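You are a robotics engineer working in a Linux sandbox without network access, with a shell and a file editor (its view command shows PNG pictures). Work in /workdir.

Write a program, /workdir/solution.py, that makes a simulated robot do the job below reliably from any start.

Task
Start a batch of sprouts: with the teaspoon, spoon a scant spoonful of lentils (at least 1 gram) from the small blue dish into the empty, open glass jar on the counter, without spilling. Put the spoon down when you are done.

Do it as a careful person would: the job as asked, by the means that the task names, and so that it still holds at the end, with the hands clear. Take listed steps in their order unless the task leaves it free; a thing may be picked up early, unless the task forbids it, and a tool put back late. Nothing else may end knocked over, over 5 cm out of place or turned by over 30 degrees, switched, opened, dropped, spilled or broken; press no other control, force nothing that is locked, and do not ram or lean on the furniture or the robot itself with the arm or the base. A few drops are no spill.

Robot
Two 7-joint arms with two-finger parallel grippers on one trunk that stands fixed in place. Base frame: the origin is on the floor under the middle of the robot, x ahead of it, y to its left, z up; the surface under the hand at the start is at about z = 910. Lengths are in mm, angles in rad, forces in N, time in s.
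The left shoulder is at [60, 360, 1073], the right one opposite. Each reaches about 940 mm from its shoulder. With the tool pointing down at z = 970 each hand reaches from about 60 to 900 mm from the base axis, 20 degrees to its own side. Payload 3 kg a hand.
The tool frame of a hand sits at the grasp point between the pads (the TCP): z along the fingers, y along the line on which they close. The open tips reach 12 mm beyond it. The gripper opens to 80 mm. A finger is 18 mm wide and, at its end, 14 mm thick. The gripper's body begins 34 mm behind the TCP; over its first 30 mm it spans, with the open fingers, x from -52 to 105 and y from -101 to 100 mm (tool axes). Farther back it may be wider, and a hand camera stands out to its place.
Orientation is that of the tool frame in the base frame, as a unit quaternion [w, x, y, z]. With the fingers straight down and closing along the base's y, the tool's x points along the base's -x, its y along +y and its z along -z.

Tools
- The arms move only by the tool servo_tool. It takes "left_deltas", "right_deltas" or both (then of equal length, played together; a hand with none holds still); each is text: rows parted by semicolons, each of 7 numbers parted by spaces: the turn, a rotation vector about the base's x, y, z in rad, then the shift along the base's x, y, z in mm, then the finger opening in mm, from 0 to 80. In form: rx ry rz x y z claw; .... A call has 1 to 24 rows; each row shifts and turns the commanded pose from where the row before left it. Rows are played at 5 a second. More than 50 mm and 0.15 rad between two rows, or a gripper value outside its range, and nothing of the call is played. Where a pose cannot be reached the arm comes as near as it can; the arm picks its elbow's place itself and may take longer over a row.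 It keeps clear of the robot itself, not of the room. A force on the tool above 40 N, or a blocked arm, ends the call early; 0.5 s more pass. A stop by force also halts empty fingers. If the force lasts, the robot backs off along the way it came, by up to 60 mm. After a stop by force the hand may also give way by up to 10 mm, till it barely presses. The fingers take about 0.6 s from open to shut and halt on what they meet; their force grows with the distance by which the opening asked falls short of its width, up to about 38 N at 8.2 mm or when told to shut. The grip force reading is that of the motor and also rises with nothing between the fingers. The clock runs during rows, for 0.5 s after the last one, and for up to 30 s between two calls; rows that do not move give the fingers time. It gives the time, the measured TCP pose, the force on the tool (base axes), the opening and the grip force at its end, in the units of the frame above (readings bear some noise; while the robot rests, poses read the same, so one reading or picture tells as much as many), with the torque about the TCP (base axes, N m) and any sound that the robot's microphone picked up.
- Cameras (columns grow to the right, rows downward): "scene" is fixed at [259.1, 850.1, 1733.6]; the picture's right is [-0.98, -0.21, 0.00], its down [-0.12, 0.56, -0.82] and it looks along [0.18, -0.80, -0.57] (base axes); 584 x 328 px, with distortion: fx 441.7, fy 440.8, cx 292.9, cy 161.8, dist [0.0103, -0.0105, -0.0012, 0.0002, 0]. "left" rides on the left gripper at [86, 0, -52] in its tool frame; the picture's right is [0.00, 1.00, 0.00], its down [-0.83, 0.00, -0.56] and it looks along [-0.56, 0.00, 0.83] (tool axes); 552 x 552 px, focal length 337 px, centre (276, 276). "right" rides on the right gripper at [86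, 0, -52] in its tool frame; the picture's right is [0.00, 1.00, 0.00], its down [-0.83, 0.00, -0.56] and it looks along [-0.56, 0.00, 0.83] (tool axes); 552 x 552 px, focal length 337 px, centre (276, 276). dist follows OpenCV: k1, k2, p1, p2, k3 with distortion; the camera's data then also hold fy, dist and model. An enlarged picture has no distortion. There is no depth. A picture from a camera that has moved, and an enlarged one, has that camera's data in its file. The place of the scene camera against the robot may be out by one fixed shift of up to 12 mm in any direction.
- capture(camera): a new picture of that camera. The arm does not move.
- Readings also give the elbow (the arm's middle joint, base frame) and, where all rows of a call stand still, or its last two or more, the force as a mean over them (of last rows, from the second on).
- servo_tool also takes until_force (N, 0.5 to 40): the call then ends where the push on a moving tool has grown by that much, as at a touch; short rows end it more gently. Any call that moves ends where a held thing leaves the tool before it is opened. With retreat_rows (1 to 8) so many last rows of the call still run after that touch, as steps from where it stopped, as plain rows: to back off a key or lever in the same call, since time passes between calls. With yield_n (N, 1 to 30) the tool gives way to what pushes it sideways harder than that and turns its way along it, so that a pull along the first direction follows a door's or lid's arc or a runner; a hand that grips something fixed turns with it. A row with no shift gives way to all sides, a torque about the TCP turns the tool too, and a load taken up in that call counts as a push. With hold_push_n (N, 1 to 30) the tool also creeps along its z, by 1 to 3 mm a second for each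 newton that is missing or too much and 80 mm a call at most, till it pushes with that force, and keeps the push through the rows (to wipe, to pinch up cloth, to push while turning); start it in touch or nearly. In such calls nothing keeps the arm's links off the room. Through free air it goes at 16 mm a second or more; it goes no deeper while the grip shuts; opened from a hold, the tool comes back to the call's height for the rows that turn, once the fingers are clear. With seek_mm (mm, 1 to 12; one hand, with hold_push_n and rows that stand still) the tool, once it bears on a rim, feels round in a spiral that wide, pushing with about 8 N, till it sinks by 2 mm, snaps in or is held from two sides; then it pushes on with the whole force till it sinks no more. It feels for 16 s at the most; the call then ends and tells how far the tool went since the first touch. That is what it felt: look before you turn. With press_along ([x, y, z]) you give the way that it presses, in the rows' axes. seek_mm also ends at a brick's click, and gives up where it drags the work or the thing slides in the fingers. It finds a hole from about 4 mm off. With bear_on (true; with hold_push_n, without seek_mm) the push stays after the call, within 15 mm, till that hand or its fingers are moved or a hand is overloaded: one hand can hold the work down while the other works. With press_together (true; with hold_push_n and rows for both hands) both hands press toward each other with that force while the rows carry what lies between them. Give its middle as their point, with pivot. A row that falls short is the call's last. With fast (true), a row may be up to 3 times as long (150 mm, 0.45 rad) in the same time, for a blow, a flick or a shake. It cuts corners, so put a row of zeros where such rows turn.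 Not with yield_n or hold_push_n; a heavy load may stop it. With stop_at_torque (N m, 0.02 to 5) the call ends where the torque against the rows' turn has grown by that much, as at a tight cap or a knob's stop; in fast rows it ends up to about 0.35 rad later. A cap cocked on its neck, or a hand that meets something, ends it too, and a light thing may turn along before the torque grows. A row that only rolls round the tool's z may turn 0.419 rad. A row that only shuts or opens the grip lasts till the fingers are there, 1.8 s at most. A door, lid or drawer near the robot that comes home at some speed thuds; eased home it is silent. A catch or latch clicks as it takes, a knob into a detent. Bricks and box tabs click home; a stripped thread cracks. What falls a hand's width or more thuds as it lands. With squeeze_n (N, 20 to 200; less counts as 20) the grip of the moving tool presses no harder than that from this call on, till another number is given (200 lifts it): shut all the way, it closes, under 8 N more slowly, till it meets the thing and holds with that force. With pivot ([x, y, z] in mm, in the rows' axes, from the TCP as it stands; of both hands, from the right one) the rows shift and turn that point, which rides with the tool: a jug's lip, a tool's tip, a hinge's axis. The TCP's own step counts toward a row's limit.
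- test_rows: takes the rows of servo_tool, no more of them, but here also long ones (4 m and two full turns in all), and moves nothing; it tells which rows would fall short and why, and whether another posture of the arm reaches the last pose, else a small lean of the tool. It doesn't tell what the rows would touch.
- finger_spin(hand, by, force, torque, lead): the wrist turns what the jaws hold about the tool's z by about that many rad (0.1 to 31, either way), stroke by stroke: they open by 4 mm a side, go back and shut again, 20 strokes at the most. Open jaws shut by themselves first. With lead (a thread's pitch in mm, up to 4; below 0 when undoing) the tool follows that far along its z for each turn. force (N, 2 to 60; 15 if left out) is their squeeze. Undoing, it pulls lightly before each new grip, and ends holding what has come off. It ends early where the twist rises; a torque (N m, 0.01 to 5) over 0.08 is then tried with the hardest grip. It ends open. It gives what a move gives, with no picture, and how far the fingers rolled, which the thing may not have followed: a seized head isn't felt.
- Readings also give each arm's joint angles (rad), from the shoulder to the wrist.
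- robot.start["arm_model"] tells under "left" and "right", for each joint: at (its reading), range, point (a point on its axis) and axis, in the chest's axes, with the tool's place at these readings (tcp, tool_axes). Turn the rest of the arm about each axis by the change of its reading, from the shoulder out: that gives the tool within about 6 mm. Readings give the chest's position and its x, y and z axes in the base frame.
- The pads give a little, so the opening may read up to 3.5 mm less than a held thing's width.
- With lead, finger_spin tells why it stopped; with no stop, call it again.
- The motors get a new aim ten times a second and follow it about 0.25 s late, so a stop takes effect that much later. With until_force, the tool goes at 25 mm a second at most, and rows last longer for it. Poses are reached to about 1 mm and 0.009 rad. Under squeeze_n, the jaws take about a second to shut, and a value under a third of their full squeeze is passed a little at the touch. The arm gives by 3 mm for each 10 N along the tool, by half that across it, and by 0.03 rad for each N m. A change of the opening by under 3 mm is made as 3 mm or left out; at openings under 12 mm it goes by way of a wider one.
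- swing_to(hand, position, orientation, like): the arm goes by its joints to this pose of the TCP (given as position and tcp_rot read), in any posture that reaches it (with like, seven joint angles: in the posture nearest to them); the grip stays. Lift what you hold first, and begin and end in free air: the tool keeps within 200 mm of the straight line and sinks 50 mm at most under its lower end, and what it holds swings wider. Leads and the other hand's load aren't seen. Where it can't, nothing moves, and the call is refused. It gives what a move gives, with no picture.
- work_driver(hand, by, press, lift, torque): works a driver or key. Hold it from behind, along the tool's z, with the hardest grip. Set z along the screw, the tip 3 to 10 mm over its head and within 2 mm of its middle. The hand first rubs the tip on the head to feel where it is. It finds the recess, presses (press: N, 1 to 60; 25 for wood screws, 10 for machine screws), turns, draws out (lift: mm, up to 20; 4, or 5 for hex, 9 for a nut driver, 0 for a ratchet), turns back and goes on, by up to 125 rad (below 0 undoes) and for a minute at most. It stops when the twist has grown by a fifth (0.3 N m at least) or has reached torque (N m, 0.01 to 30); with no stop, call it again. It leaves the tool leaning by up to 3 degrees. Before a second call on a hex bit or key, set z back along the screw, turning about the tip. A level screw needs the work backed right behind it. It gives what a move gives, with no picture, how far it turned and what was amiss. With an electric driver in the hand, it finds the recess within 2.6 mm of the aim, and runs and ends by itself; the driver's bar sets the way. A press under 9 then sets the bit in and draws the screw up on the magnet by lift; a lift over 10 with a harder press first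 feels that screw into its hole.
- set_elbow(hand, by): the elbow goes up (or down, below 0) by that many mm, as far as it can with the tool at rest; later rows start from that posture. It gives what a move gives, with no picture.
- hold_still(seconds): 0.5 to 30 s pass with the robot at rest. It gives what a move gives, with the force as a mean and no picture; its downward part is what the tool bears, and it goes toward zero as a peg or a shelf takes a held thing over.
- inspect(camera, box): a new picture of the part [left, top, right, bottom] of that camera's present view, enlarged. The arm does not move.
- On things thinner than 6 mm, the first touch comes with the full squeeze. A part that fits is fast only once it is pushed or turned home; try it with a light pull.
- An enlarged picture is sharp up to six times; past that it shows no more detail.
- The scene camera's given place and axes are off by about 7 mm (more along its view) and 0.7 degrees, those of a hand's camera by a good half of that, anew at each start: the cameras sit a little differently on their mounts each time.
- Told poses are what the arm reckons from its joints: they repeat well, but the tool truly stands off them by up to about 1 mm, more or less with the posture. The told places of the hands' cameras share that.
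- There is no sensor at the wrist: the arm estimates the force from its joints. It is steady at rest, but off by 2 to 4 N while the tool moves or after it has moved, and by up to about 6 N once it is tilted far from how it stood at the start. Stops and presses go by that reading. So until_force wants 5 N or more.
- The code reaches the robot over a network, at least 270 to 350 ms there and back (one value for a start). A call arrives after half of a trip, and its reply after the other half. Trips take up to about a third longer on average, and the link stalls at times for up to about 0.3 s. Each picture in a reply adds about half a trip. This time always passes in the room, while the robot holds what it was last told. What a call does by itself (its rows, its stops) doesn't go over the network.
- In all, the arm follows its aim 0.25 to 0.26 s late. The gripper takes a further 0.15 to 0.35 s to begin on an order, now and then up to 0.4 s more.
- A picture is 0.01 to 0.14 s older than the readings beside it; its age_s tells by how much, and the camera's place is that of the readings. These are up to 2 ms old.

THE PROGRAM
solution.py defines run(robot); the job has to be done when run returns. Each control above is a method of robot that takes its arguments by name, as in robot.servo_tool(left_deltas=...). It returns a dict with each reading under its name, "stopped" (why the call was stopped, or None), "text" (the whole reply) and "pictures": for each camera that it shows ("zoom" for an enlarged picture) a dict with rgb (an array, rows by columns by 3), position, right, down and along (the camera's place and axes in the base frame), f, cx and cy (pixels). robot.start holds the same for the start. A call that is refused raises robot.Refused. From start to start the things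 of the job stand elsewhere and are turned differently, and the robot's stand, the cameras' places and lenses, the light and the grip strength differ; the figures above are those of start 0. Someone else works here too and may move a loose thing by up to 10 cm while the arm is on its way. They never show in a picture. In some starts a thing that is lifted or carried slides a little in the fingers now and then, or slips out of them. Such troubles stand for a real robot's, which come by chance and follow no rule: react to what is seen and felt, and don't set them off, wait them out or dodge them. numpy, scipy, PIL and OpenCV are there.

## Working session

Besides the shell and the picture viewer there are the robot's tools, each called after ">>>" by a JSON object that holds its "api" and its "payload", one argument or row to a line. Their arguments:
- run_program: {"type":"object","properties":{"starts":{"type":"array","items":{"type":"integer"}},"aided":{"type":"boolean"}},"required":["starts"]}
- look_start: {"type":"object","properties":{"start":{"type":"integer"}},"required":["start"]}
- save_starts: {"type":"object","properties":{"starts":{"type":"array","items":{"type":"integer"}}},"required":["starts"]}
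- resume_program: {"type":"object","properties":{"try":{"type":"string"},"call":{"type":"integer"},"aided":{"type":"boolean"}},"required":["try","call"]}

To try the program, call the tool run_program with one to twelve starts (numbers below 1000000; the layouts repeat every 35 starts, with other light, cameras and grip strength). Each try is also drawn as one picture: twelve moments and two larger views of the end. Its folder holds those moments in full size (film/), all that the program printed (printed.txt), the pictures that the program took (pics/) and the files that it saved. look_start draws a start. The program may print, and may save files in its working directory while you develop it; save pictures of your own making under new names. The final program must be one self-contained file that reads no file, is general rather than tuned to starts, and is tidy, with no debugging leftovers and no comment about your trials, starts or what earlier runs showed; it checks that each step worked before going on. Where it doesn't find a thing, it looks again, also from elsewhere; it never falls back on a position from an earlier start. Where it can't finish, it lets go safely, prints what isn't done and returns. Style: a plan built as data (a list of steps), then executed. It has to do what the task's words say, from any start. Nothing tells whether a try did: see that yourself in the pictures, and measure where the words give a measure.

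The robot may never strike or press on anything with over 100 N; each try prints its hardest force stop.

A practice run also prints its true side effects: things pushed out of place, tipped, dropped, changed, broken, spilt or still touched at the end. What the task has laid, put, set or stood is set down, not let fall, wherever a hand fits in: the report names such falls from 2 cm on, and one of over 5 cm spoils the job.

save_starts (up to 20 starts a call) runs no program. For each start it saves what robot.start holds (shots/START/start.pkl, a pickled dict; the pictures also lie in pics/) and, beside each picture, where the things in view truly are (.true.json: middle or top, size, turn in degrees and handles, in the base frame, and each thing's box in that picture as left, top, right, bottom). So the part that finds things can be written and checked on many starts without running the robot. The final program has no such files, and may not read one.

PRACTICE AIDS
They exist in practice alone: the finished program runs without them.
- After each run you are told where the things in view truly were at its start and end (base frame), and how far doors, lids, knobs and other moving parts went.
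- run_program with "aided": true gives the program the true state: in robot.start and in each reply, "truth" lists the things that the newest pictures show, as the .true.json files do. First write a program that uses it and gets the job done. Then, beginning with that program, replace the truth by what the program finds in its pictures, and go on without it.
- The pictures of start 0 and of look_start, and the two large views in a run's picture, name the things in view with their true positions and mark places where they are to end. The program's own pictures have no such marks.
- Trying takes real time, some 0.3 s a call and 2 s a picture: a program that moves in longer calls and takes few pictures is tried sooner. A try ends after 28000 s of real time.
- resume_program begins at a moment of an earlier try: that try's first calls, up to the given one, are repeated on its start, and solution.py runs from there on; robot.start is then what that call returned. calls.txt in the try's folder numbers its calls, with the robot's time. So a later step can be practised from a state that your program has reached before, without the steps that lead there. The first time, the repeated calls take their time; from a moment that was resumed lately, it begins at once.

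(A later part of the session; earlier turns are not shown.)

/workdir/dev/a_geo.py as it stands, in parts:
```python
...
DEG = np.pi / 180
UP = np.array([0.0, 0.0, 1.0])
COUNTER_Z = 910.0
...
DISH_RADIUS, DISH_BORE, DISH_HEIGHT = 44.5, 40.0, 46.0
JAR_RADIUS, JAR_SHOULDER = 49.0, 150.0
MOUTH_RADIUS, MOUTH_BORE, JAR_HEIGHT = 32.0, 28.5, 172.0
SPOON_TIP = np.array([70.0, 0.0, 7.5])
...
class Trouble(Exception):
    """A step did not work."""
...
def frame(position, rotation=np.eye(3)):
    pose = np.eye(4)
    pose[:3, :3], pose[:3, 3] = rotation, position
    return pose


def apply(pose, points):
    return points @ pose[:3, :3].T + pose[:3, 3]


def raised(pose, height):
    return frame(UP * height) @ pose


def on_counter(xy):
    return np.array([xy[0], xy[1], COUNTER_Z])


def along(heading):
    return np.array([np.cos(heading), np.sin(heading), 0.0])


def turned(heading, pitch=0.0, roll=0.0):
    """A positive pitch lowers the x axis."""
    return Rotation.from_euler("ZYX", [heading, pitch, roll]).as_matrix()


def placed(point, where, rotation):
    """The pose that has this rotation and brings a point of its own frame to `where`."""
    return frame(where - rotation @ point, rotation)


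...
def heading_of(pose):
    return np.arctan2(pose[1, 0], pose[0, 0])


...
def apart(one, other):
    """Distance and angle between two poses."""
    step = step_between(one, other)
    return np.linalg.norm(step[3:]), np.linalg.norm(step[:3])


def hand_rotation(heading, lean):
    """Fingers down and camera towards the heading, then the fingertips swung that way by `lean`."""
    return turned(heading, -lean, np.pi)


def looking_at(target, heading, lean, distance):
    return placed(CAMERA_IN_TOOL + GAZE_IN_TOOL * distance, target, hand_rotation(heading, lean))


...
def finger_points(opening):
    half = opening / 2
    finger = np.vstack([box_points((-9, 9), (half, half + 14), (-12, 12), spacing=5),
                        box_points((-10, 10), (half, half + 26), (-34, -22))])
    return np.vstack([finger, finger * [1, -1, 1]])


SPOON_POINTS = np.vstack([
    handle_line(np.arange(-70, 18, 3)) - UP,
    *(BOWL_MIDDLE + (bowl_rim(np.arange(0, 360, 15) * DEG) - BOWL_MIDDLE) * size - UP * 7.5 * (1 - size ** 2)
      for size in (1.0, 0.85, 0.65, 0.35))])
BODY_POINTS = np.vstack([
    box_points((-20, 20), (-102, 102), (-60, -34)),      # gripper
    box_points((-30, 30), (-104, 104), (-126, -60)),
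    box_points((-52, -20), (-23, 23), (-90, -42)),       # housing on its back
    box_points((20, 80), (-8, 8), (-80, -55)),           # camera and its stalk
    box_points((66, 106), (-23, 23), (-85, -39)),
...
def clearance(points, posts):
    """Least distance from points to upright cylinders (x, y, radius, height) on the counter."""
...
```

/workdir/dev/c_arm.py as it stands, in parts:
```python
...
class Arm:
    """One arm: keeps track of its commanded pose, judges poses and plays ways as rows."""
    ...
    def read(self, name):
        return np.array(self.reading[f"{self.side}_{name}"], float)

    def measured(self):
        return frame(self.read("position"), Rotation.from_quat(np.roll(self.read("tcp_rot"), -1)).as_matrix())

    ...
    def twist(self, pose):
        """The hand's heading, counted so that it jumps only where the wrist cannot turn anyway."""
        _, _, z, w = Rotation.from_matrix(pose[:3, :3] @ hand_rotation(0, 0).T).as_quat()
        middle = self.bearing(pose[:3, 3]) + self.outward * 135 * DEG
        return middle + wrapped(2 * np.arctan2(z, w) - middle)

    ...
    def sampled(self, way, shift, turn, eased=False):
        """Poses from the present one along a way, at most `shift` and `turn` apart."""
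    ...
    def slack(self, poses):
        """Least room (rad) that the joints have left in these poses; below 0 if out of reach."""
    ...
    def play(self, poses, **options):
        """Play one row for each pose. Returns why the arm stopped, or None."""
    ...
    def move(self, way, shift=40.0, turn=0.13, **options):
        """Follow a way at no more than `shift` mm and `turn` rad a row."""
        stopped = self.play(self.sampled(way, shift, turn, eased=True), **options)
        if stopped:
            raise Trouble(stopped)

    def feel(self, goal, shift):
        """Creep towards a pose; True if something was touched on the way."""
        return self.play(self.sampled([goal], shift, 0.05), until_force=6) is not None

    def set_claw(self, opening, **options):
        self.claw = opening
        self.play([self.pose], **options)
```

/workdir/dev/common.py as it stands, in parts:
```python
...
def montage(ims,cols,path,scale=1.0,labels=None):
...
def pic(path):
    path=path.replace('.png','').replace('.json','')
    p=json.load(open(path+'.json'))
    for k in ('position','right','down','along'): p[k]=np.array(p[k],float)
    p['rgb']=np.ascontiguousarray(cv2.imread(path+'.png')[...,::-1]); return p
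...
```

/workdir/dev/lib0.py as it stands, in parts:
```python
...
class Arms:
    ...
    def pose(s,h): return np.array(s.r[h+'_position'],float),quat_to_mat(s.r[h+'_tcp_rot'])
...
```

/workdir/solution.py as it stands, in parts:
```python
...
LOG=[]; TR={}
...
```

View /tmp/m1.png

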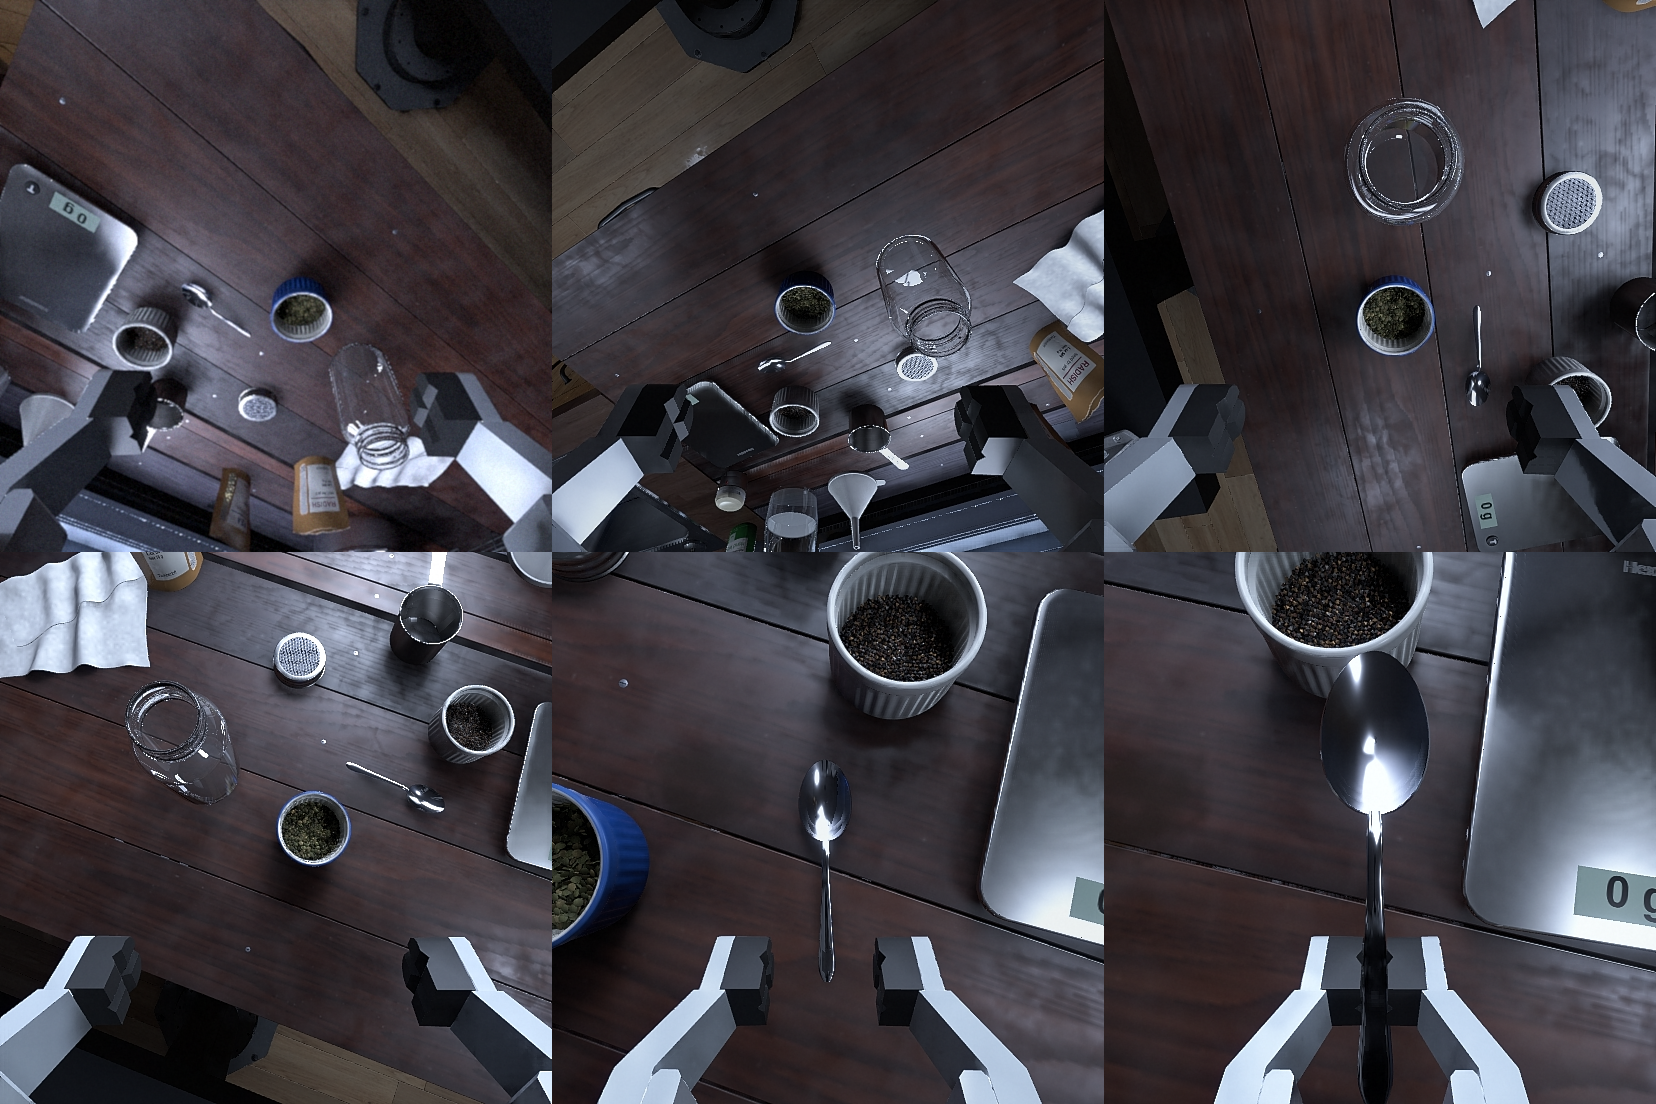

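```bash
cd /workdir/dev; cat > d_job.py <<'EOF'
# ----------------------------------------------------------------------------------------- job

def grip_at(place, heading, lean, gap):
    """The hand's pose in the spoon's frame, with the fingertips `gap` above the counter."""
    return frame([place, 0, gap + 9 * np.sin(lean) + 12 * np.cos(lean)], hand_rotation(heading, lean))


PEN_GRIP = grip_at(-30, 0, 40 * DEG, 0.5)
UPRIGHT_GRIPS = grip_at(-5, 0, 0, 4), grip_at(-5, np.pi, 0, 4)
OPEN = 30.0
HAND_POINTS = np.vstack([BODY_POINTS, finger_points(OPEN)])
SAFE_Z = COUNTER_Z + JAR_HEIGHT + 40

LOOKOUTS = [   # shift of the aim from AHEAD, hand's heading and lean in degrees, distance
    ((0, 0, 0), 150, 5, 520), ((0, -60, 0), 85, 20, 420), ((0, 0, 0), 20, 40, 460),
    ((-30, -160, 0), 20, 36, 380), ((0, -150, 0), 125, 0, 470), ((0, 120, 0), 200, 5, 480),
    ((0, 150, 0), 30, 40, 450)]

# Ways of the spoon's tip: ahead of the vessel's middle, height, pitch in degrees.
OVER_DISH = (0, 60, 45)
STROKE = [(-5, 24, 51), (-4, 7.5, 50), (12, 7.5, 42), (30, 7.5, 32), (32, 16, 26), (34, 30, 15), (34, 45, 3),
          (28, 62, -6)]
ABOVE_ALL = (26, JAR_HEIGHT + 33, -5)
OVER_JAR = (20, JAR_HEIGHT + 28, -4)
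TIPPING = [(18, JAR_HEIGHT + 8, 12), (13, JAR_HEIGHT - 7, 28), (8, JAR_HEIGHT - 16, 45), (0, JAR_HEIGHT - 20, 68)]
OUT_OF_JAR = [(0, JAR_HEIGHT + 15, 55), (15, JAR_HEIGHT + 25, 10)]


class Job:
    """What is known about the counter, and the steps of the job."""

    def __init__(self, robot):
        self.robot = robot
        self.worker, self.helper = Arm(robot, "left"), Arm(robot, "right")
        self.dish = self.jar = None   # middles of their feet
        self.others = []              # feet of other vessels
        self.spoon = None             # where it lies, or lay last
        self.hold = None              # the hand's pose in the frame of the spoon that it holds
        self.laying = None            # the same, as it was when the spoon left the counter
        self.achieved = set()

    # Helpers

    def look(self, arm, box=None):
        if box is None:
            return Picture(self.robot.capture(camera=arm.side)["pictures"][arm.side], arm)
        return Picture(self.robot.inspect(camera=arm.side, box=box)["pictures"]["zoom"], arm)

    def posts(self, with_dish=True):
        """The things in the way, as upright cylinders."""
        vessels = self.others + [self.dish] * with_dish
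        return [(*self.jar[:2], JAR_RADIUS, JAR_SHOULDER), (*self.jar[:2], MOUTH_RADIUS + 3, JAR_HEIGHT),
                *((*foot[:2], DISH_RADIUS, DISH_HEIGHT) for foot in vessels)]

    def room(self, hands, hold, with_dish=True):
        """How far the hand and a spoon in it stay from things in these poses."""
        points = np.vstack([HAND_POINTS, apply(np.linalg.inv(hold), SPOON_POINTS)])
        return min(clearance(apply(hand, points), self.posts(with_dish)) for hand in hands)

    def tip_way(self, foot, heading, way):
        """Hand poses that lead the spoon's tip along a way at a vessel."""
        return [placed(SPOON_TIP, foot + along(heading) * ahead + UP * height, turned(heading, pitch * DEG))
                @ self.hold for ahead, height, pitch in way]

    def travel(self, arm, goal, **pace):
        """Go to a pose over the top of everything."""
        arm.move([raised(pose, max(0.0, SAFE_Z - pose[2, 3])) for pose in (arm.pose, goal)] + [goal], **pace)

    def make_way_for(self, arm):
        idle = self.helper if arm is self.worker else self.worker
        rest = frame([400, idle.outward * 520, 1300], hand_rotation(idle.outward * 120 * DEG, 0))
        if apart(idle.pose, rest)[0] > 20:
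            self.travel(idle, rest)

    def handy(self, spoon, slack, room):
        """Whether the working hand can take a spoon that lies so."""
        hand = spoon @ PEN_GRIP
        return (np.cos(heading_of(spoon)) > 0.5 and self.room([hand], PEN_GRIP) > room
                and self.worker.slack([hand, raised(hand, 110)]) > slack)

    def free_places(self):
        """Handy places for the spoon, nearest first, none of them deeper into the counter."""
        shifts = sorted(((x, y, 0) for x in range(-200, 1, 20) for y in range(-200, 201, 20)), key=np.linalg.norm)
        places = (frame(self.spoon[:3, 3] + shift, turned(20 * DEG)) for shift in shifts)
        return (place for place in places if self.handy(place, 0.35, 25))

    def grasp(self, arm, grip):
        """Come down on the spoon, looking at it again on the way, and take it by the handle."""
        self.make_way_for(arm)
        arm.claw = OPEN
        self.travel(arm, raised(self.spoon @ grip, 120))
        for height in (40, 4):
            seen = find_spoon([self.look(arm)], self.spoon)
            if seen is None:
                raise Trouble("the spoon is no longer where it was")
            self.spoon = seen
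            arm.move([raised(seen @ grip, height)], shift=15, until_force=10)
        if grip is PEN_GRIP:
            if not arm.feel(raised(arm.pose, -10), 1):
                raise Trouble("the fingers did not find the counter")
            arm.play([raised(arm.pose, 0.5)])
        arm.set_claw(0)
        if not 2 < arm.read("opening") < 11:
            raise Trouble("the fingers did not close on the handle")
        arm.holding = True
        self.hold = self.laying = np.linalg.inv(self.spoon) @ arm.measured()

    def lay(self, arm, place):
        """Lower the spoon on to the counter, let go and check that it stayed there."""
        arm.move([raised(place @ self.laying, 20)], shift=15, until_force=10)
        arm.feel(raised(place @ self.laying, 0.5), 3)
        arm.holding = False
        arm.set_claw(OPEN)
        arm.move([raised(arm.pose, 120)], shift=20)
        seen = find_spoon([self.look(arm)], place)
        if seen is None:
            raise Trouble("the spoon is not where it was laid")
        self.spoon = seen

    def look_at_spoon(self):
        """A close picture of the held spoon; it also tells how the spoon now sits in the fingers."""
        picture = self.look(self.worker, CLOSE_UP)
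        hand = self.worker.measured()
        self.hold = np.linalg.inv(measure_held_spoon(picture, hand, self.hold)) @ hand
        return picture

    def load(self, picture):
        return lentil_share(picture, self.worker.measured() @ np.linalg.inv(self.hold))

    def best_heading(self, foot, way, with_dish):
        def merit(heading):
            hands = self.tip_way(foot, heading, way)
            room = min(clearance(apply(hand, BODY_POINTS), self.posts(with_dish)) for hand in hands)
            return min(room / 60, self.worker.slack(hands))

        heading = max(np.arange(-10, 91, 5) * DEG, key=merit)
        if merit(heading) < 0.05:
            raise Trouble("there is no room for the hand")
        return heading

    # Steps

    def survey(self):
        self.make_way_for(self.worker)
        pictures = []
        for shift, heading, lean, distance in LOOKOUTS:
            self.travel(self.worker, self.worker.pose)
            self.worker.claw = 80.0
            self.travel(self.worker, looking_at(AHEAD + shift, heading * DEG, lean * DEG, distance))
            pictures.append(self.look(self.worker))
            if len(pictures) >= 3:
                (dish, others), jar, spoon = (find(pictures) for find in (find_dishes, find_jar, find_spoon))
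                if not any(thing is None for thing in (dish, jar, spoon)):
                    self.dish, self.others, self.jar, self.spoon = dish, others, jar, spoon
                    return
        raise Trouble("the dish, the jar or the spoon is not to be seen")

    def lay_out_spoon(self):
        if self.handy(self.spoon, 0.2, 12):
            return
        place = next(self.free_places(), None)
        if place is None:
            raise Trouble("there is no free place for the spoon")

        def effort(choice):
            arm, grip = choice
            hands = [self.spoon @ grip, place @ grip]
            return abs(arm.twist(hands[0]) - arm.twist(hands[1])) - 20 * min(arm.slack(hands), 0.4)

        arm, grip = min(((arm, grip) for arm in (self.helper, self.worker) for grip in UPRIGHT_GRIPS), key=effort)
        self.grasp(arm, grip)
        for height in (12, DISH_HEIGHT + 25, JAR_HEIGHT + 25):
            way = [raised(arm.pose, height), raised(place @ self.hold, height)]
            if self.room(arm.sampled(way, 15, 0.15), self.hold) > 3:
                break
        arm.move(way, shift=15, turn=0.1)
        self.lay(arm, place)

    def take_spoon(self):
        self.grasp(self.worker, PEN_GRIP)
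        self.look_at_spoon()
        self.worker.move([raised(self.worker.pose, 75)], shift=15)

    def scoop(self):
        arm = self.worker
        heading = self.best_heading(self.dish, [OVER_DISH, *STROKE, (26, 130, -5), ABOVE_ALL], False)
        arm.move(self.tip_way(self.dish - [0, 60, 0], heading, [(0, 130, -15)]), shift=20, turn=0.08)
        self.look(arm)
        for _ in range(2):
            arm.move(self.tip_way(self.dish, heading, [(0, 90, 20)]), shift=20, turn=0.08)
            dish = measure_dish(self.look(arm), self.dish)
            moved, self.dish = np.linalg.norm(dish - self.dish) > 15, dish
            heading = self.best_heading(self.dish, [OVER_DISH, *STROKE, (26, 130, -5), ABOVE_ALL], False)
            if not moved:
                break
        arm.move(self.tip_way(self.dish, heading, [OVER_DISH]), shift=20, turn=0.08)
        self.dish = measure_dish(self.look_at_spoon(), self.dish)
        stroke = self.tip_way(self.dish, heading, STROKE)
        arm.move(stroke[:1], shift=10)
        arm.move(stroke[1:], shift=4, turn=0.04)
        self.load(self.look_at_spoon())
        arm.move(self.tip_way(self.dish, heading, [ABOVE_ALL]), shift=15, turn=0.04)

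    def pour(self):
        arm = self.worker
        self.jar = measure_jar(self.look(arm), self.jar)
        heading = self.best_heading(self.jar, [OVER_JAR, *TIPPING], True)
        arm.move(self.tip_way(self.jar, heading, [ABOVE_ALL]), shift=15, turn=0.04)
        self.jar = measure_jar(self.look(arm), self.jar)
        arm.move(self.tip_way(self.jar, heading, [OVER_JAR]), shift=15, turn=0.04)
        self.jar = measure_jar(self.look_at_spoon(), self.jar)
        arm.move(self.tip_way(self.jar, heading, [OVER_JAR, *TIPPING]), shift=5, turn=0.04)
        self.load(self.look_at_spoon())
        self.achieved.add("lentils")
        arm.move(self.tip_way(self.jar, heading, OUT_OF_JAR), shift=12, turn=0.1)
        self.load(self.look_at_spoon())

    def put_down(self):
        place = self.spoon if self.handy(self.spoon, 0.2, 12) else next(self.free_places(), self.spoon)
        self.travel(self.worker, raised(place @ self.laying, 120), shift=25, turn=0.1)
        self.look_at_spoon()
        self.lay(self.worker, place)

    def withdraw(self):
        self.travel(self.worker, looking_at(self.jar, 30 * DEG, 34 * DEG, 330))
        self.look(self.worker, [206, 206, 346, 346])


Step = namedtuple("Step", "name action serves")

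PLAN = [
    Step("find the things", Job.survey, None),
    Step("lay the spoon within easy reach", Job.lay_out_spoon, None),
    Step("take the spoon", Job.take_spoon, None),
    Step("scoop lentils from the dish", Job.scoop, "lentils"),
    Step("tip them into the jar", Job.pour, "lentils"),
    Step("put the spoon down", Job.put_down, None),
    Step("take the hands away", Job.withdraw, None)]


def run(robot):
    job = Job(robot)
    index, setbacks = 0, 0
    while index < len(PLAN) and setbacks < 8:
        step = PLAN[index]
        try:
            if step.serves not in job.achieved:
                step.action(job)
            index += 1
        except (Trouble, robot.Refused) as trouble:
            print(f"{step.name}: {trouble}")
            setbacks += 1
            if not job.worker.holding:
                for arm in (job.worker, job.helper):
                    arm.holding = False
                    arm.set_claw(max(arm.claw, OPEN))
                index = 0
EOF
cat > stubs.py <<'EOF'
AHEAD = np.array([620.0, 0.0, COUNTER_Z])
CLOSE_UP = [106, 0, 446, 340]
class Picture:
    def __init__(s,shot,arm): pass
def _foot(n): return on_counter(TR[n]['centre'])
def _spoon():
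    t=TR['teaspoon']; c=np.array(t['centre']); h=np.array(t['handles'][0]); sg=1 if h[2]-c[2]>2 else -1
    return placed(np.array([0,0,7.]),c,turned(t['yaw']*DEG,sg*t['tilt']*DEG))
def find_dishes(p): return _foot('lentil dish'),[_foot(n) for n in ('radish seed dish','measuring cup') if n in TR]
def find_jar(p): return _foot('mason jar')
def find_spoon(p,near=None):
    S=_spoon(); t=TR['teaspoon']
    if t['tilt']>5: print('ODD SPOON',t); return None
    if near is not None and (apart(S,near)[0]>15 or apart(S,near)[1]>0.25): return None
    return frame(on_counter(S[:3,3]),turned(heading_of(S)))
def measure_dish(p,f): return _foot('lentil dish')
def measure_jar(p,f): return _foot('mason jar')
def measure_held_spoon(p,hand,hold):
    S=hand@np.linalg.inv(hold); t=TR['teaspoon']; p0=np.arcsin(-S[2,0]); T=_spoon()
    return T if apart(S,T)[1]<0.3 and t['tilt']<50 else S
def lentil_share(p,s): return 1


EOF
cat > harness.py <<'EOF'


import pickle as _pk, sys as _sys
TR={}; LOG=[]
class _Proxy:
    def __init__(s,r): s._r=r; s.start=r.start; s.Refused=r.Refused; s.last=r.start; s._note(r.start)
    def _note(s,rep):
        for t in rep.get('truth',[]): TR[t['name']]=t
    def __getattr__(s,n):
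        def f(**k):
            rep=getattr(s._r,n)(**k); s._note(rep)
            if 'left_position' in rep: s.last=rep
            fr=_sys._getframe(1); tags=[]
            while fr and fr.f_code.co_name!='run': tags.append(fr.f_code.co_name); fr=fr.f_back
            LOG.append(dict(call=n,tags=tags,args={a:b for a,b in k.items() if 'deltas' not in a},truth=dict(TR),seen=[t['name'] for t in rep.get('truth',[])],
                            reading={a:b for a,b in s.last.items() if a.startswith(('left_','right_','clock','stopped'))}))
            return rep
        return f
_run=run
def run(robot):
    try: _run(_Proxy(robot))
    finally: _pk.dump(LOG,open('log.pkl','wb'))
EOF
cat a_geo.py stubs.py c_arm.py d_job.py harness.py > ../solution.py; python3 -c "import ast;ast.parse(open('../solution.py').read())"
```

```text
(no output)
```

>>> {"api": "run_program", "payload": {
  "starts": [14,10,33,12],
  "aided": true
}}

```text
start 14: the program ran to its end; ended at 96 s after 57 calls; force stops 0; side effects: none; picture: runs/015_start14/film.png
truly, at the start (base frame, mm): teaspoon middle [539.0, -156.0, 917.0], turned 8.0 degrees; lentil dish middle [606.0, -28.0, 933.0], turned -177.0 degrees; mason jar middle [608.0, 106.0, 996.0], turned 153.0 degrees; radish seed dish middle [730.0, -240.0, 933.0], turned -90.0 degrees; radish seed pouch middle [820.0, 214.0, 973.0]; kitchen scale middle [700.0, -410.0, 919.0], turned -86.0 degrees; rag middle [718.0, 332.0, 915.0], its own corners [[575.0, 409.0, 911.0], [674.0, 195.0, 911.0], [825.0, 239.0, 924.0], [636.0, 381.0, 914.0]], 61% lying open; kitchen scale tare button middle [618.0, -471.0, 929.0], slid to -0.0 (shut 0.0, open 2.0); measuring cup middle [880.0, -135.0, 936.0], turned 10.0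 degrees; mesh lid middle [750.0, 0.0, 919.0], turned -90.0 degrees
truly, at the end (base frame, mm): teaspoon middle [539.0, -156.0, 917.0], turned 8.0 degrees; lentil dish middle [606.0, -28.0, 933.0], turned -177.0 degrees; mason jar middle [608.0, 106.0, 996.0], turned 153.0 degrees; mesh lid middle [750.0, 0.0, 919.0], turned -90.0 degrees; radish seed pouch middle [820.0, 214.0, 973.0]; radish seed dish middle [730.0, -240.0, 933.0], turned -90.0 degrees; measuring cup middle [880.0, -135.0, 936.0], turned 10.0 degrees; kitchen scale tare button middle [618.0, -471.0, 929.0], slid to -0.0 (shut 0.0, open 2.0)
truly, parts that move: kitchen scale tare button slides from 0 (shut) to 2 (open) mm: -0 at the start, -0 to -0 on the way, -0 at the end
find the things: the arm fell short
find the things: the arm fell short
find the things: the arm fell short
find the things: the arm fell short
find the things: the arm fell short
find the things: the arm fell short
find the things: the arm fell short
find the things: the arm fell short

start 10: the program ran to its end; ended at 101 s after 57 calls; force stops 0; side effects: none; picture: runs/015_start10/film.png
truly, at the start (base frame, mm): teaspoon middle [641.0, -170.0, 917.0], turned 152.0 degrees; lentil dish middle [656.0, -35.0, 933.0], turned -87.0 degrees; mason jar middle [629.0, 83.0, 996.0], turned 99.0 degrees; rag middle [768.0, 332.0, 915.0], its own corners [[625.0, 409.0, 911.0], [724.0, 195.0, 911.0], [875.0, 239.0, 924.0], [686.0, 381.0, 914.0]], 61% lying open; radish seed pouch middle [870.0, 214.0, 973.0]; kitchen scale tare button middle [668.0, -471.0, 929.0], slid to -0.0 (shut 0.0, open 2.0); mesh lid middle [800.0, 0.0, 919.0], turned -90.0 degrees
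truly, at the end (base frame, mm): teaspoon middle [641.0, -170.0, 917.0], turned 152.0 degrees; lentil dish middle [656.0, -35.0, 933.0], turned -87.0 degrees; mason jar middle [629.0, 83.0, 996.0], turned 99.0 degrees; mesh lid middle [800.0, 0.0, 919.0], turned -90.0 degrees; radish seed dish middle [780.0, -240.0, 933.0], turned -90.0 degrees; radish seed pouch middle [870.0, 214.0, 973.0]
truly, parts that move: kitchen scale tare button slides from 0 (shut) to 2 (open) mm: -0 at the start, -0 to -0 on the way, -0 at the end
find the things: the arm fell short
find the things: the arm fell short
find the things: the arm fell short
find the things: the arm fell short
find the things: the arm fell short
find the things: the arm fell short
find the things: the arm fell short
find the things: the arm fell short

start 33: the program ran to its end; ended at 105 s after 57 calls; force stops 0; side effects: none; picture: runs/015_start33/film.png
truly, at the start (base frame, mm): teaspoon middle [580.0, -90.0, 917.0], turned 0.0 degrees; lentil dish middle [655.0, 10.0, 933.0], turned 128.0 degrees; mason jar middle [666.0, 212.0, 996.0], turned -155.0 degrees; radish seed pouch middle [870.0, 314.0, 973.0]; rag middle [768.0, 432.0, 915.0], its own corners [[625.0, 509.0, 911.0], [724.0, 295.0, 911.0], [875.0, 339.0, 924.0], [686.0, 481.0, 914.0]], 61% lying open; mesh lid middle [800.0, 100.0, 919.0], turned -90.0 degrees; kitchen scale tare button middle [668.0, -371.0, 929.0], slid to -0.0 (shut 0.0, open 2.0); kitchen scale middle [750.0, -310.0, 919.0], turned -86.0 degrees; radish seed dish middle [780.0, -140.0, 933.0], turned -90.0 degrees
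truly, at the end (base frame, mm): teaspoon middle [580.0, -90.0, 917.0], turned 0.0 degrees; lentil dish middle [655.0, 10.0, 933.0], turned 128.0 degrees; mason jar middle [666.0, 212.0, 996.0], turned -155.0 degrees; radish seed dish middle [780.0, -140.0, 933.0], turned -90.0 degrees; mesh lid middle [800.0, 100.0, 919.0], turned -90.0 degrees; measuring cup middle [930.0, -35.0, 936.0], turned 10.0 degrees
truly, parts that move: kitchen scale tare button slides from 0 (shut) to 2 (open) mm: -0 at the start, -0 to -0 on the way, -0 at the end
find the things: the arm fell short
find the things: the arm fell short
find the things: the arm fell short
find the things: the arm fell short
find the things: the arm fell short
find the things: the arm fell short
find the things: the arm fell short
find the things: the arm fell short

start 12: the program ran to its end; ended at 95 s after 57 calls; force stops 0; side effects: none; picture: runs/015_start12/film.png
truly, at the start (base frame, mm): teaspoon middle [657.0, -158.0, 917.0], turned -100.0 degrees; lentil dish middle [684.0, -11.0, 933.0], turned 66.0 degrees; mason jar middle [716.0, 123.0, 996.0], turned 164.0 degrees; radish seed dish middle [830.0, -240.0, 933.0], turned -90.0 degrees
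truly, at the end (base frame, mm): teaspoon middle [657.0, -158.0, 917.0], turned -100.0 degrees; lentil dish middle [684.0, -11.0, 933.0], turned 66.0 degrees; mason jar middle [716.0, 123.0, 996.0], turned 164.0 degrees; mesh lid middle [850.0, 0.0, 919.0], turned -90.0 degrees
find the things: the arm fell short
find the things: the arm fell short
find the things: the arm fell short
find the things: the arm fell short
find the things: the arm fell short
find the things: the arm fell short
find the things: the arm fell short
find the things: the arm fell short
```

```bash
cd /workdir/dev; python3 - <<'EOF'
exec(open('a_geo.py').read()); exec(open('c_arm.py').read())
from common import load
class R: pass
r=R(); r.start,T=load(0); A=Arm(r,'left'); AHEAD=np.array([620,0,910.])
for sh,h,l,d in [((0, 0, 0), 150, 5, 520), ((0, -60, 0), 85, 20, 420),((0,0,0),80,20,420),((0,-40,0),90,5,460),((-20,-60,0),90,0,470),((0,-20,0),90,10,440), ((0, 0, 0), 20, 40, 460),
    ((-30, -160, 0), 20, 36, 380),((-30, -160, 0), 10, 40, 380), ((0, -150, 0), 125, 0, 470), ((0, 120, 0), 200, 5, 480),((0,0,0),205,5,480),
    ((0, 150, 0), 30, 40, 450)]:
    p=looking_at(AHEAD+sh,h*DEG,l*DEG,d); print(sh,h,l,d,p[:3,3].round(),round(A.slack([p]),2))
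EOF
```

```text
(0, 0, 0) 150 5 520 [ 472.   85. 1305.] 0.96
(0, -60, 0) 85 20 420 [ 623.  -22. 1239.] -1.0
(0, 0, 0) 80 20 420 [ 627.   38. 1239.] 0.36
(0, -40, 0) 90 5 460 [ 620.  102. 1253.] 0.67
(-20, -60, 0) 90 0 470 [ 600.  117. 1248.] 0.87
(0, -20, 0) 90 10 440 [ 620.   83. 1246.] 0.59
(0, 0, 0) 20 40 460 [ 544.  -28. 1272.] 1.09
(-30, -160, 0) 20 36 380 [ 541. -178. 1197.] 0.67
(-30, -160, 0) 10 40 380 [ 519. -173. 1193.] 0.92
(0, -150, 0) 125 0 470 [ 519.   -5. 1248.] 0.89
(0, 120, 0) 200 5 480 [ 478.   68. 1270.] 1.07
(0, 0, 0) 205 5 480 [ 483.  -64. 1270.] 0.71
(0, 150, 0) 30 40 450 [ 551.  110. 1262.] 1.07
```

```bash
cd /workdir/dev; python3 - <<'EOF'
d=open('d_job.py').read()
i=d.index('    ((0, 0, 0), 150'); j=d.index('# Ways of the spoon')
d=d[:i]+'''    ((0, 0, 0), 160, 5, 520), ((0, -40, 0), 95, 5, 460), ((0, 0, 0), 20, 40, 460),
    ((-30, -160, 0), 10, 40, 380), ((0, 150, 0), 30, 40, 450), ((0, -150, 0), 125, 0, 470),
    ((0, 120, 0), 200, 5, 480)]

'''+d[j:]
open('d_job.py','w').write(d)
EOF
cat a_geo.py stubs.py c_arm.py d_job.py harness.py > ../solution.py
```

```text
(no output)
```

>>> {"api": "run_program", "payload": {
  "starts": [14,33],
  "aided": true
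}}

```text
start 14: the program ran to its end; ended at 101 s after 50 calls; force stops 0; side effects: none; picture: runs/016_start14/film.png
truly, at the start (base frame, mm): teaspoon middle [539.0, -156.0, 917.0], turned 8.0 degrees; lentil dish middle [606.0, -28.0, 933.0], turned -177.0 degrees; mason jar middle [608.0, 106.0, 996.0], turned 153.0 degrees; radish seed dish middle [730.0, -240.0, 933.0], turned -90.0 degrees; radish seed pouch middle [820.0, 214.0, 973.0]; kitchen scale middle [700.0, -410.0, 919.0], turned -86.0 degrees; rag middle [718.0, 332.0, 915.0], its own corners [[575.0, 409.0, 911.0], [674.0, 195.0, 911.0], [825.0, 239.0, 924.0], [636.0, 381.0, 914.0]], 61% lying open; kitchen scale tare button middle [618.0, -471.0, 929.0], slid to -0.0 (shut 0.0, open 2.0); measuring cup middle [880.0, -135.0, 936.0], turned 10.0 degrees; mesh lid middle [750.0, 0.0, 919.0], turned -90.0 degrees
truly, at the end (base frame, mm): teaspoon middle [540.0, -155.0, 917.0], turned 8.0 degrees; lentil dish middle [606.0, -28.0, 933.0], turned -177.0 degrees; mason jar middle [608.0, 106.0, 996.0], turned 153.0 degrees; mesh lid middle [750.0, 0.0, 919.0], turned -90.0 degrees; radish seed pouch middle [820.0, 214.0, 973.0]; rag middle [718.0, 332.0, 915.0], its own corners [[575.0, 409.0, 911.0], [674.0, 195.0, 911.0], [825.0, 239.0, 924.0], [636.0, 381.0, 914.0]], 61% lying open; measuring cup middle [880.0, -135.0, 936.0], turned 10.0 degrees; radish seed dish middle [730.0, -240.0, 933.0], turned -90.0 degrees; kitchen scale tare button middle [618.0, -471.0, 929.0], slid to -0.0 (shut 0.0, open 2.0); pea seed pouch middle [970.0, 116.0, 973.0]
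truly, parts that move: kitchen scale tare button slides from 0 (shut) to 2 (open) mm: -0 at the start, -0 to -0 on the way, -0 at the end

start 33: the program ran to its end; ended at 109 s after 50 calls; force stops 0; side effects: none; picture: runs/016_start33/film.png
truly, at the start (base frame, mm): teaspoon middle [580.0, -90.0, 917.0], turned 0.0 degrees; lentil dish middle [655.0, 10.0, 933.0], turned 128.0 degrees; mason jar middle [666.0, 212.0, 996.0], turned -155.0 degrees; radish seed pouch middle [870.0, 314.0, 973.0]; rag middle [768.0, 432.0, 915.0], its own corners [[625.0, 509.0, 911.0], [724.0, 295.0, 911.0], [875.0, 339.0, 924.0], [686.0, 481.0, 914.0]], 61% lying open; mesh lid middle [800.0, 100.0, 919.0], turned -90.0 degrees; kitchen scale tare button middle [668.0, -371.0, 929.0], slid to -0.0 (shut 0.0, open 2.0); kitchen scale middle [750.0, -310.0, 919.0], turned -86.0 degrees; radish seed dish middle [780.0, -140.0, 933.0], turned -90.0 degrees
truly, at the end (base frame, mm): teaspoon middle [580.0, -89.0, 917.0], turned 1.0 degrees; lentil dish middle [655.0, 10.0, 933.0], turned 128.0 degrees; mason jar middle [666.0, 212.0, 996.0], turned -155.0 degrees; mesh lid middle [800.0, 100.0, 919.0], turned -90.0 degrees; radish seed pouch middle [870.0, 314.0, 973.0]; rag middle [768.0, 432.0, 915.0], its own corners [[625.0, 509.0, 911.0], [724.0, 295.0, 911.0], [875.0, 339.0, 924.0], [686.0, 481.0, 914.0]], 61% lying open; measuring cup middle [930.0, -35.0, 936.0], turned 10.0 degrees; radish seed dish middle [780.0, -140.0, 933.0], turned -90.0 degrees; pea seed pouch middle [1020.0, 216.0, 973.0]
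truly, parts that move: kitchen scale tare button slides from 0 (shut) to 2 (open) mm: -0 at the start, -0 to -0 on the way, -0 at the end; dial turns from 0 (shut) to 355 (open) degrees: 0 at the start, 0 to 0 on the way, 0 at the end
```

```bash
cd /workdir/dev; cat >> common.py <<'EOF'
def runpics(run):
    """own pictures of a run with their log entries"""
    import os
    d=glob.glob(f'/workdir/runs/{run}')[0]
    L=[e for e in pickle.load(open(d+'/log.pkl','rb')) if e['call'] in('capture','inspect')]
    F=[f for f in sorted(glob.glob(d+'/pics/*.png')) if not os.path.basename(f).startswith('000')]
    assert len(L)==len(F),(run,len(L),len(F))
    for e,f in zip(L,F): e['file']=f; e['tag']='/'.join(t for t in e['tags'][::-1] if t!='look')
    return L
EOF
cat > mont.py <<'EOF'
import sys
from common import *
L=list(enumerate(runpics(sys.argv[1])))
sel=sys.argv[2]
L=[L[i] for i in eval(sel)] if ',' in sel else eval('L'+sel)
montage([pic(e['file'])['rgb'] for i,e in L],int(sys.argv[3]),'/tmp/m1.png',float(sys.argv[4]),[f"{i} {e['tag']}" for i,e in L])
EOF
python3 mont.py 016_start14 '[5:]' 5 0.6
```

```text
(no output)
```

View /tmp/m1.png

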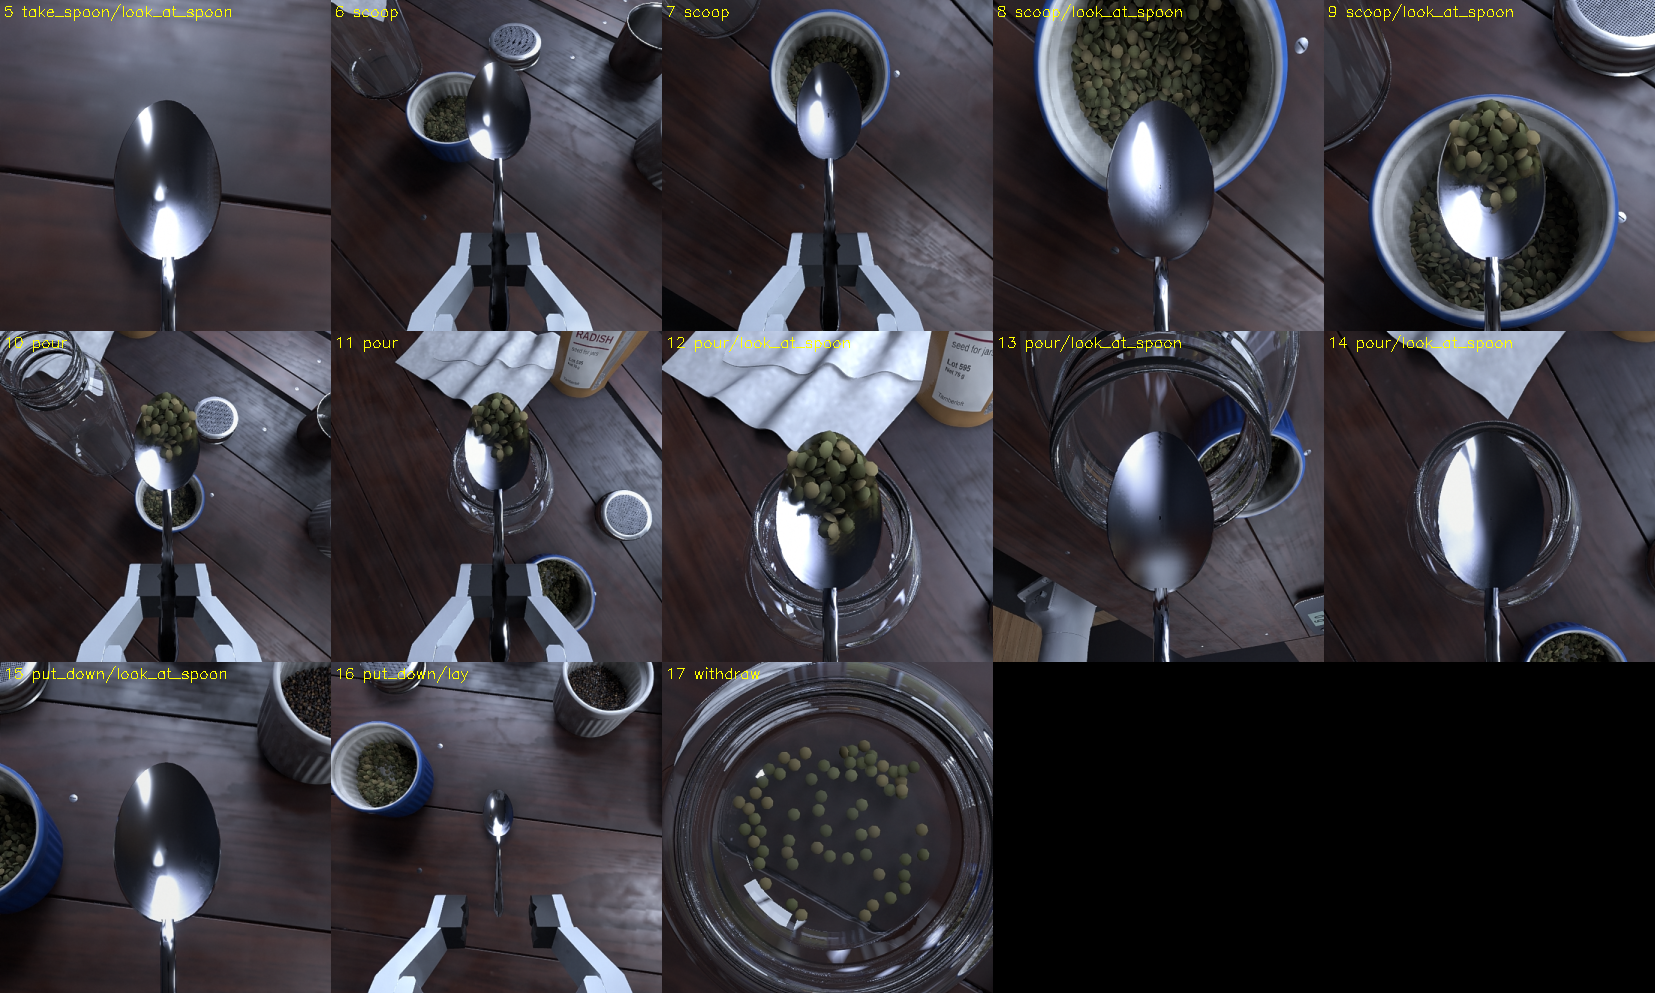

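```bash
cd /workdir/dev; python3 - <<'EOF'
d=open('d_job.py').read()
i=d.index('OVER_DISH = '); j=d.index('ABOVE_ALL = ')
d=d[:i]+'''NEAR_DISH = (5, 95, 12)
OVER_DISH = (20, 64, 38)
STROKE = [(0, 45, 50), (-6, 24, 53), (-6, 7.5, 52), (12, 7.5, 42), (30, 7.5, 32), (32, 16, 25), (34, 30, 14),
          (34, 45, 2), (28, 66, -12)]
SETTLING = [(22, 88, -24), (26, 62, 2)]
'''+d[j:]
d=d.replace('picture = self.look(self.worker, CLOSE_UP)','picture = self.look(self.worker)')
i=d.index('    def scoop'); j=d.index('    def put_down')
d=d[:i]+'''    def scoop(self):
        arm = self.worker
        way = [NEAR_DISH, OVER_DISH, *STROKE, *SETTLING, (26, 130, -5), ABOVE_ALL]
        for _ in range(3):
            heading = self.best_heading(self.dish, way, False)
            arm.move(self.tip_way(self.dish, heading, [NEAR_DISH]), shift=20, turn=0.08)
            dish = measure_dish(self.look_at_spoon(), self.dish)
            moved, self.dish = np.linalg.norm(dish - self.dish) > 15, dish
            if moved:
                continue
            arm.move(self.tip_way(self.dish, heading, [OVER_DISH]), shift=20, turn=0.08)
            dish = measure_dish(self.look_at_spoon(), self.dish)
            moved, self.dish = np.linalg.norm(dish - self.dish) > 15, dish
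            if not moved:
                break
        stroke = self.tip_way(self.dish, heading, STROKE)
        arm.move(stroke[:2], shift=10)
        arm.move(stroke[2:], shift=4, turn=0.04)
        self.load(self.look_at_spoon())
        arm.move(self.tip_way(self.dish, heading, SETTLING[:1]), shift=8, turn=0.06)
        arm.move(self.tip_way(self.dish, heading, SETTLING[1:]), shift=8, turn=0.06)
        self.load(self.look_at_spoon())
        arm.move(self.tip_way(self.dish, heading, [ABOVE_ALL]), shift=15, turn=0.04)

    def pour(self):
        arm = self.worker
        for _ in range(3):
            heading = self.best_heading(self.jar, [OVER_JAR, *TIPPING], True)
            arm.move(self.tip_way(self.jar + along(heading - 115 * DEG) * 62, heading, [ABOVE_ALL]), shift=15, turn=0.04)
            self.jar = measure_jar(self.look_at_spoon(), self.jar)
            arm.move(self.tip_way(self.jar, heading, [OVER_JAR]), shift=15, turn=0.04)
            jar = measure_jar(self.look_at_spoon(), self.jar)
            moved, self.jar = np.linalg.norm(jar - self.jar) > 15, jar
            if not moved:
                break
        arm.move(self.tip_way(self.jar, heading, [OVER_JAR, *TIPPING]), shift=5, turn=0.04)
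        self.load(self.look_at_spoon())
        self.achieved.add("lentils")
        arm.move(self.tip_way(self.jar, heading, OUT_OF_JAR), shift=12, turn=0.1)

'''+d[j:]
d=d.replace('OVER_JAR = (20, JAR_HEIGHT + 28, -4)','OVER_JAR = (20, JAR_HEIGHT + 24, 0)')
open('d_job.py','w').write(d)
EOF
cat a_geo.py stubs.py c_arm.py d_job.py harness.py > ../solution.py
```

```text
(no output)
```

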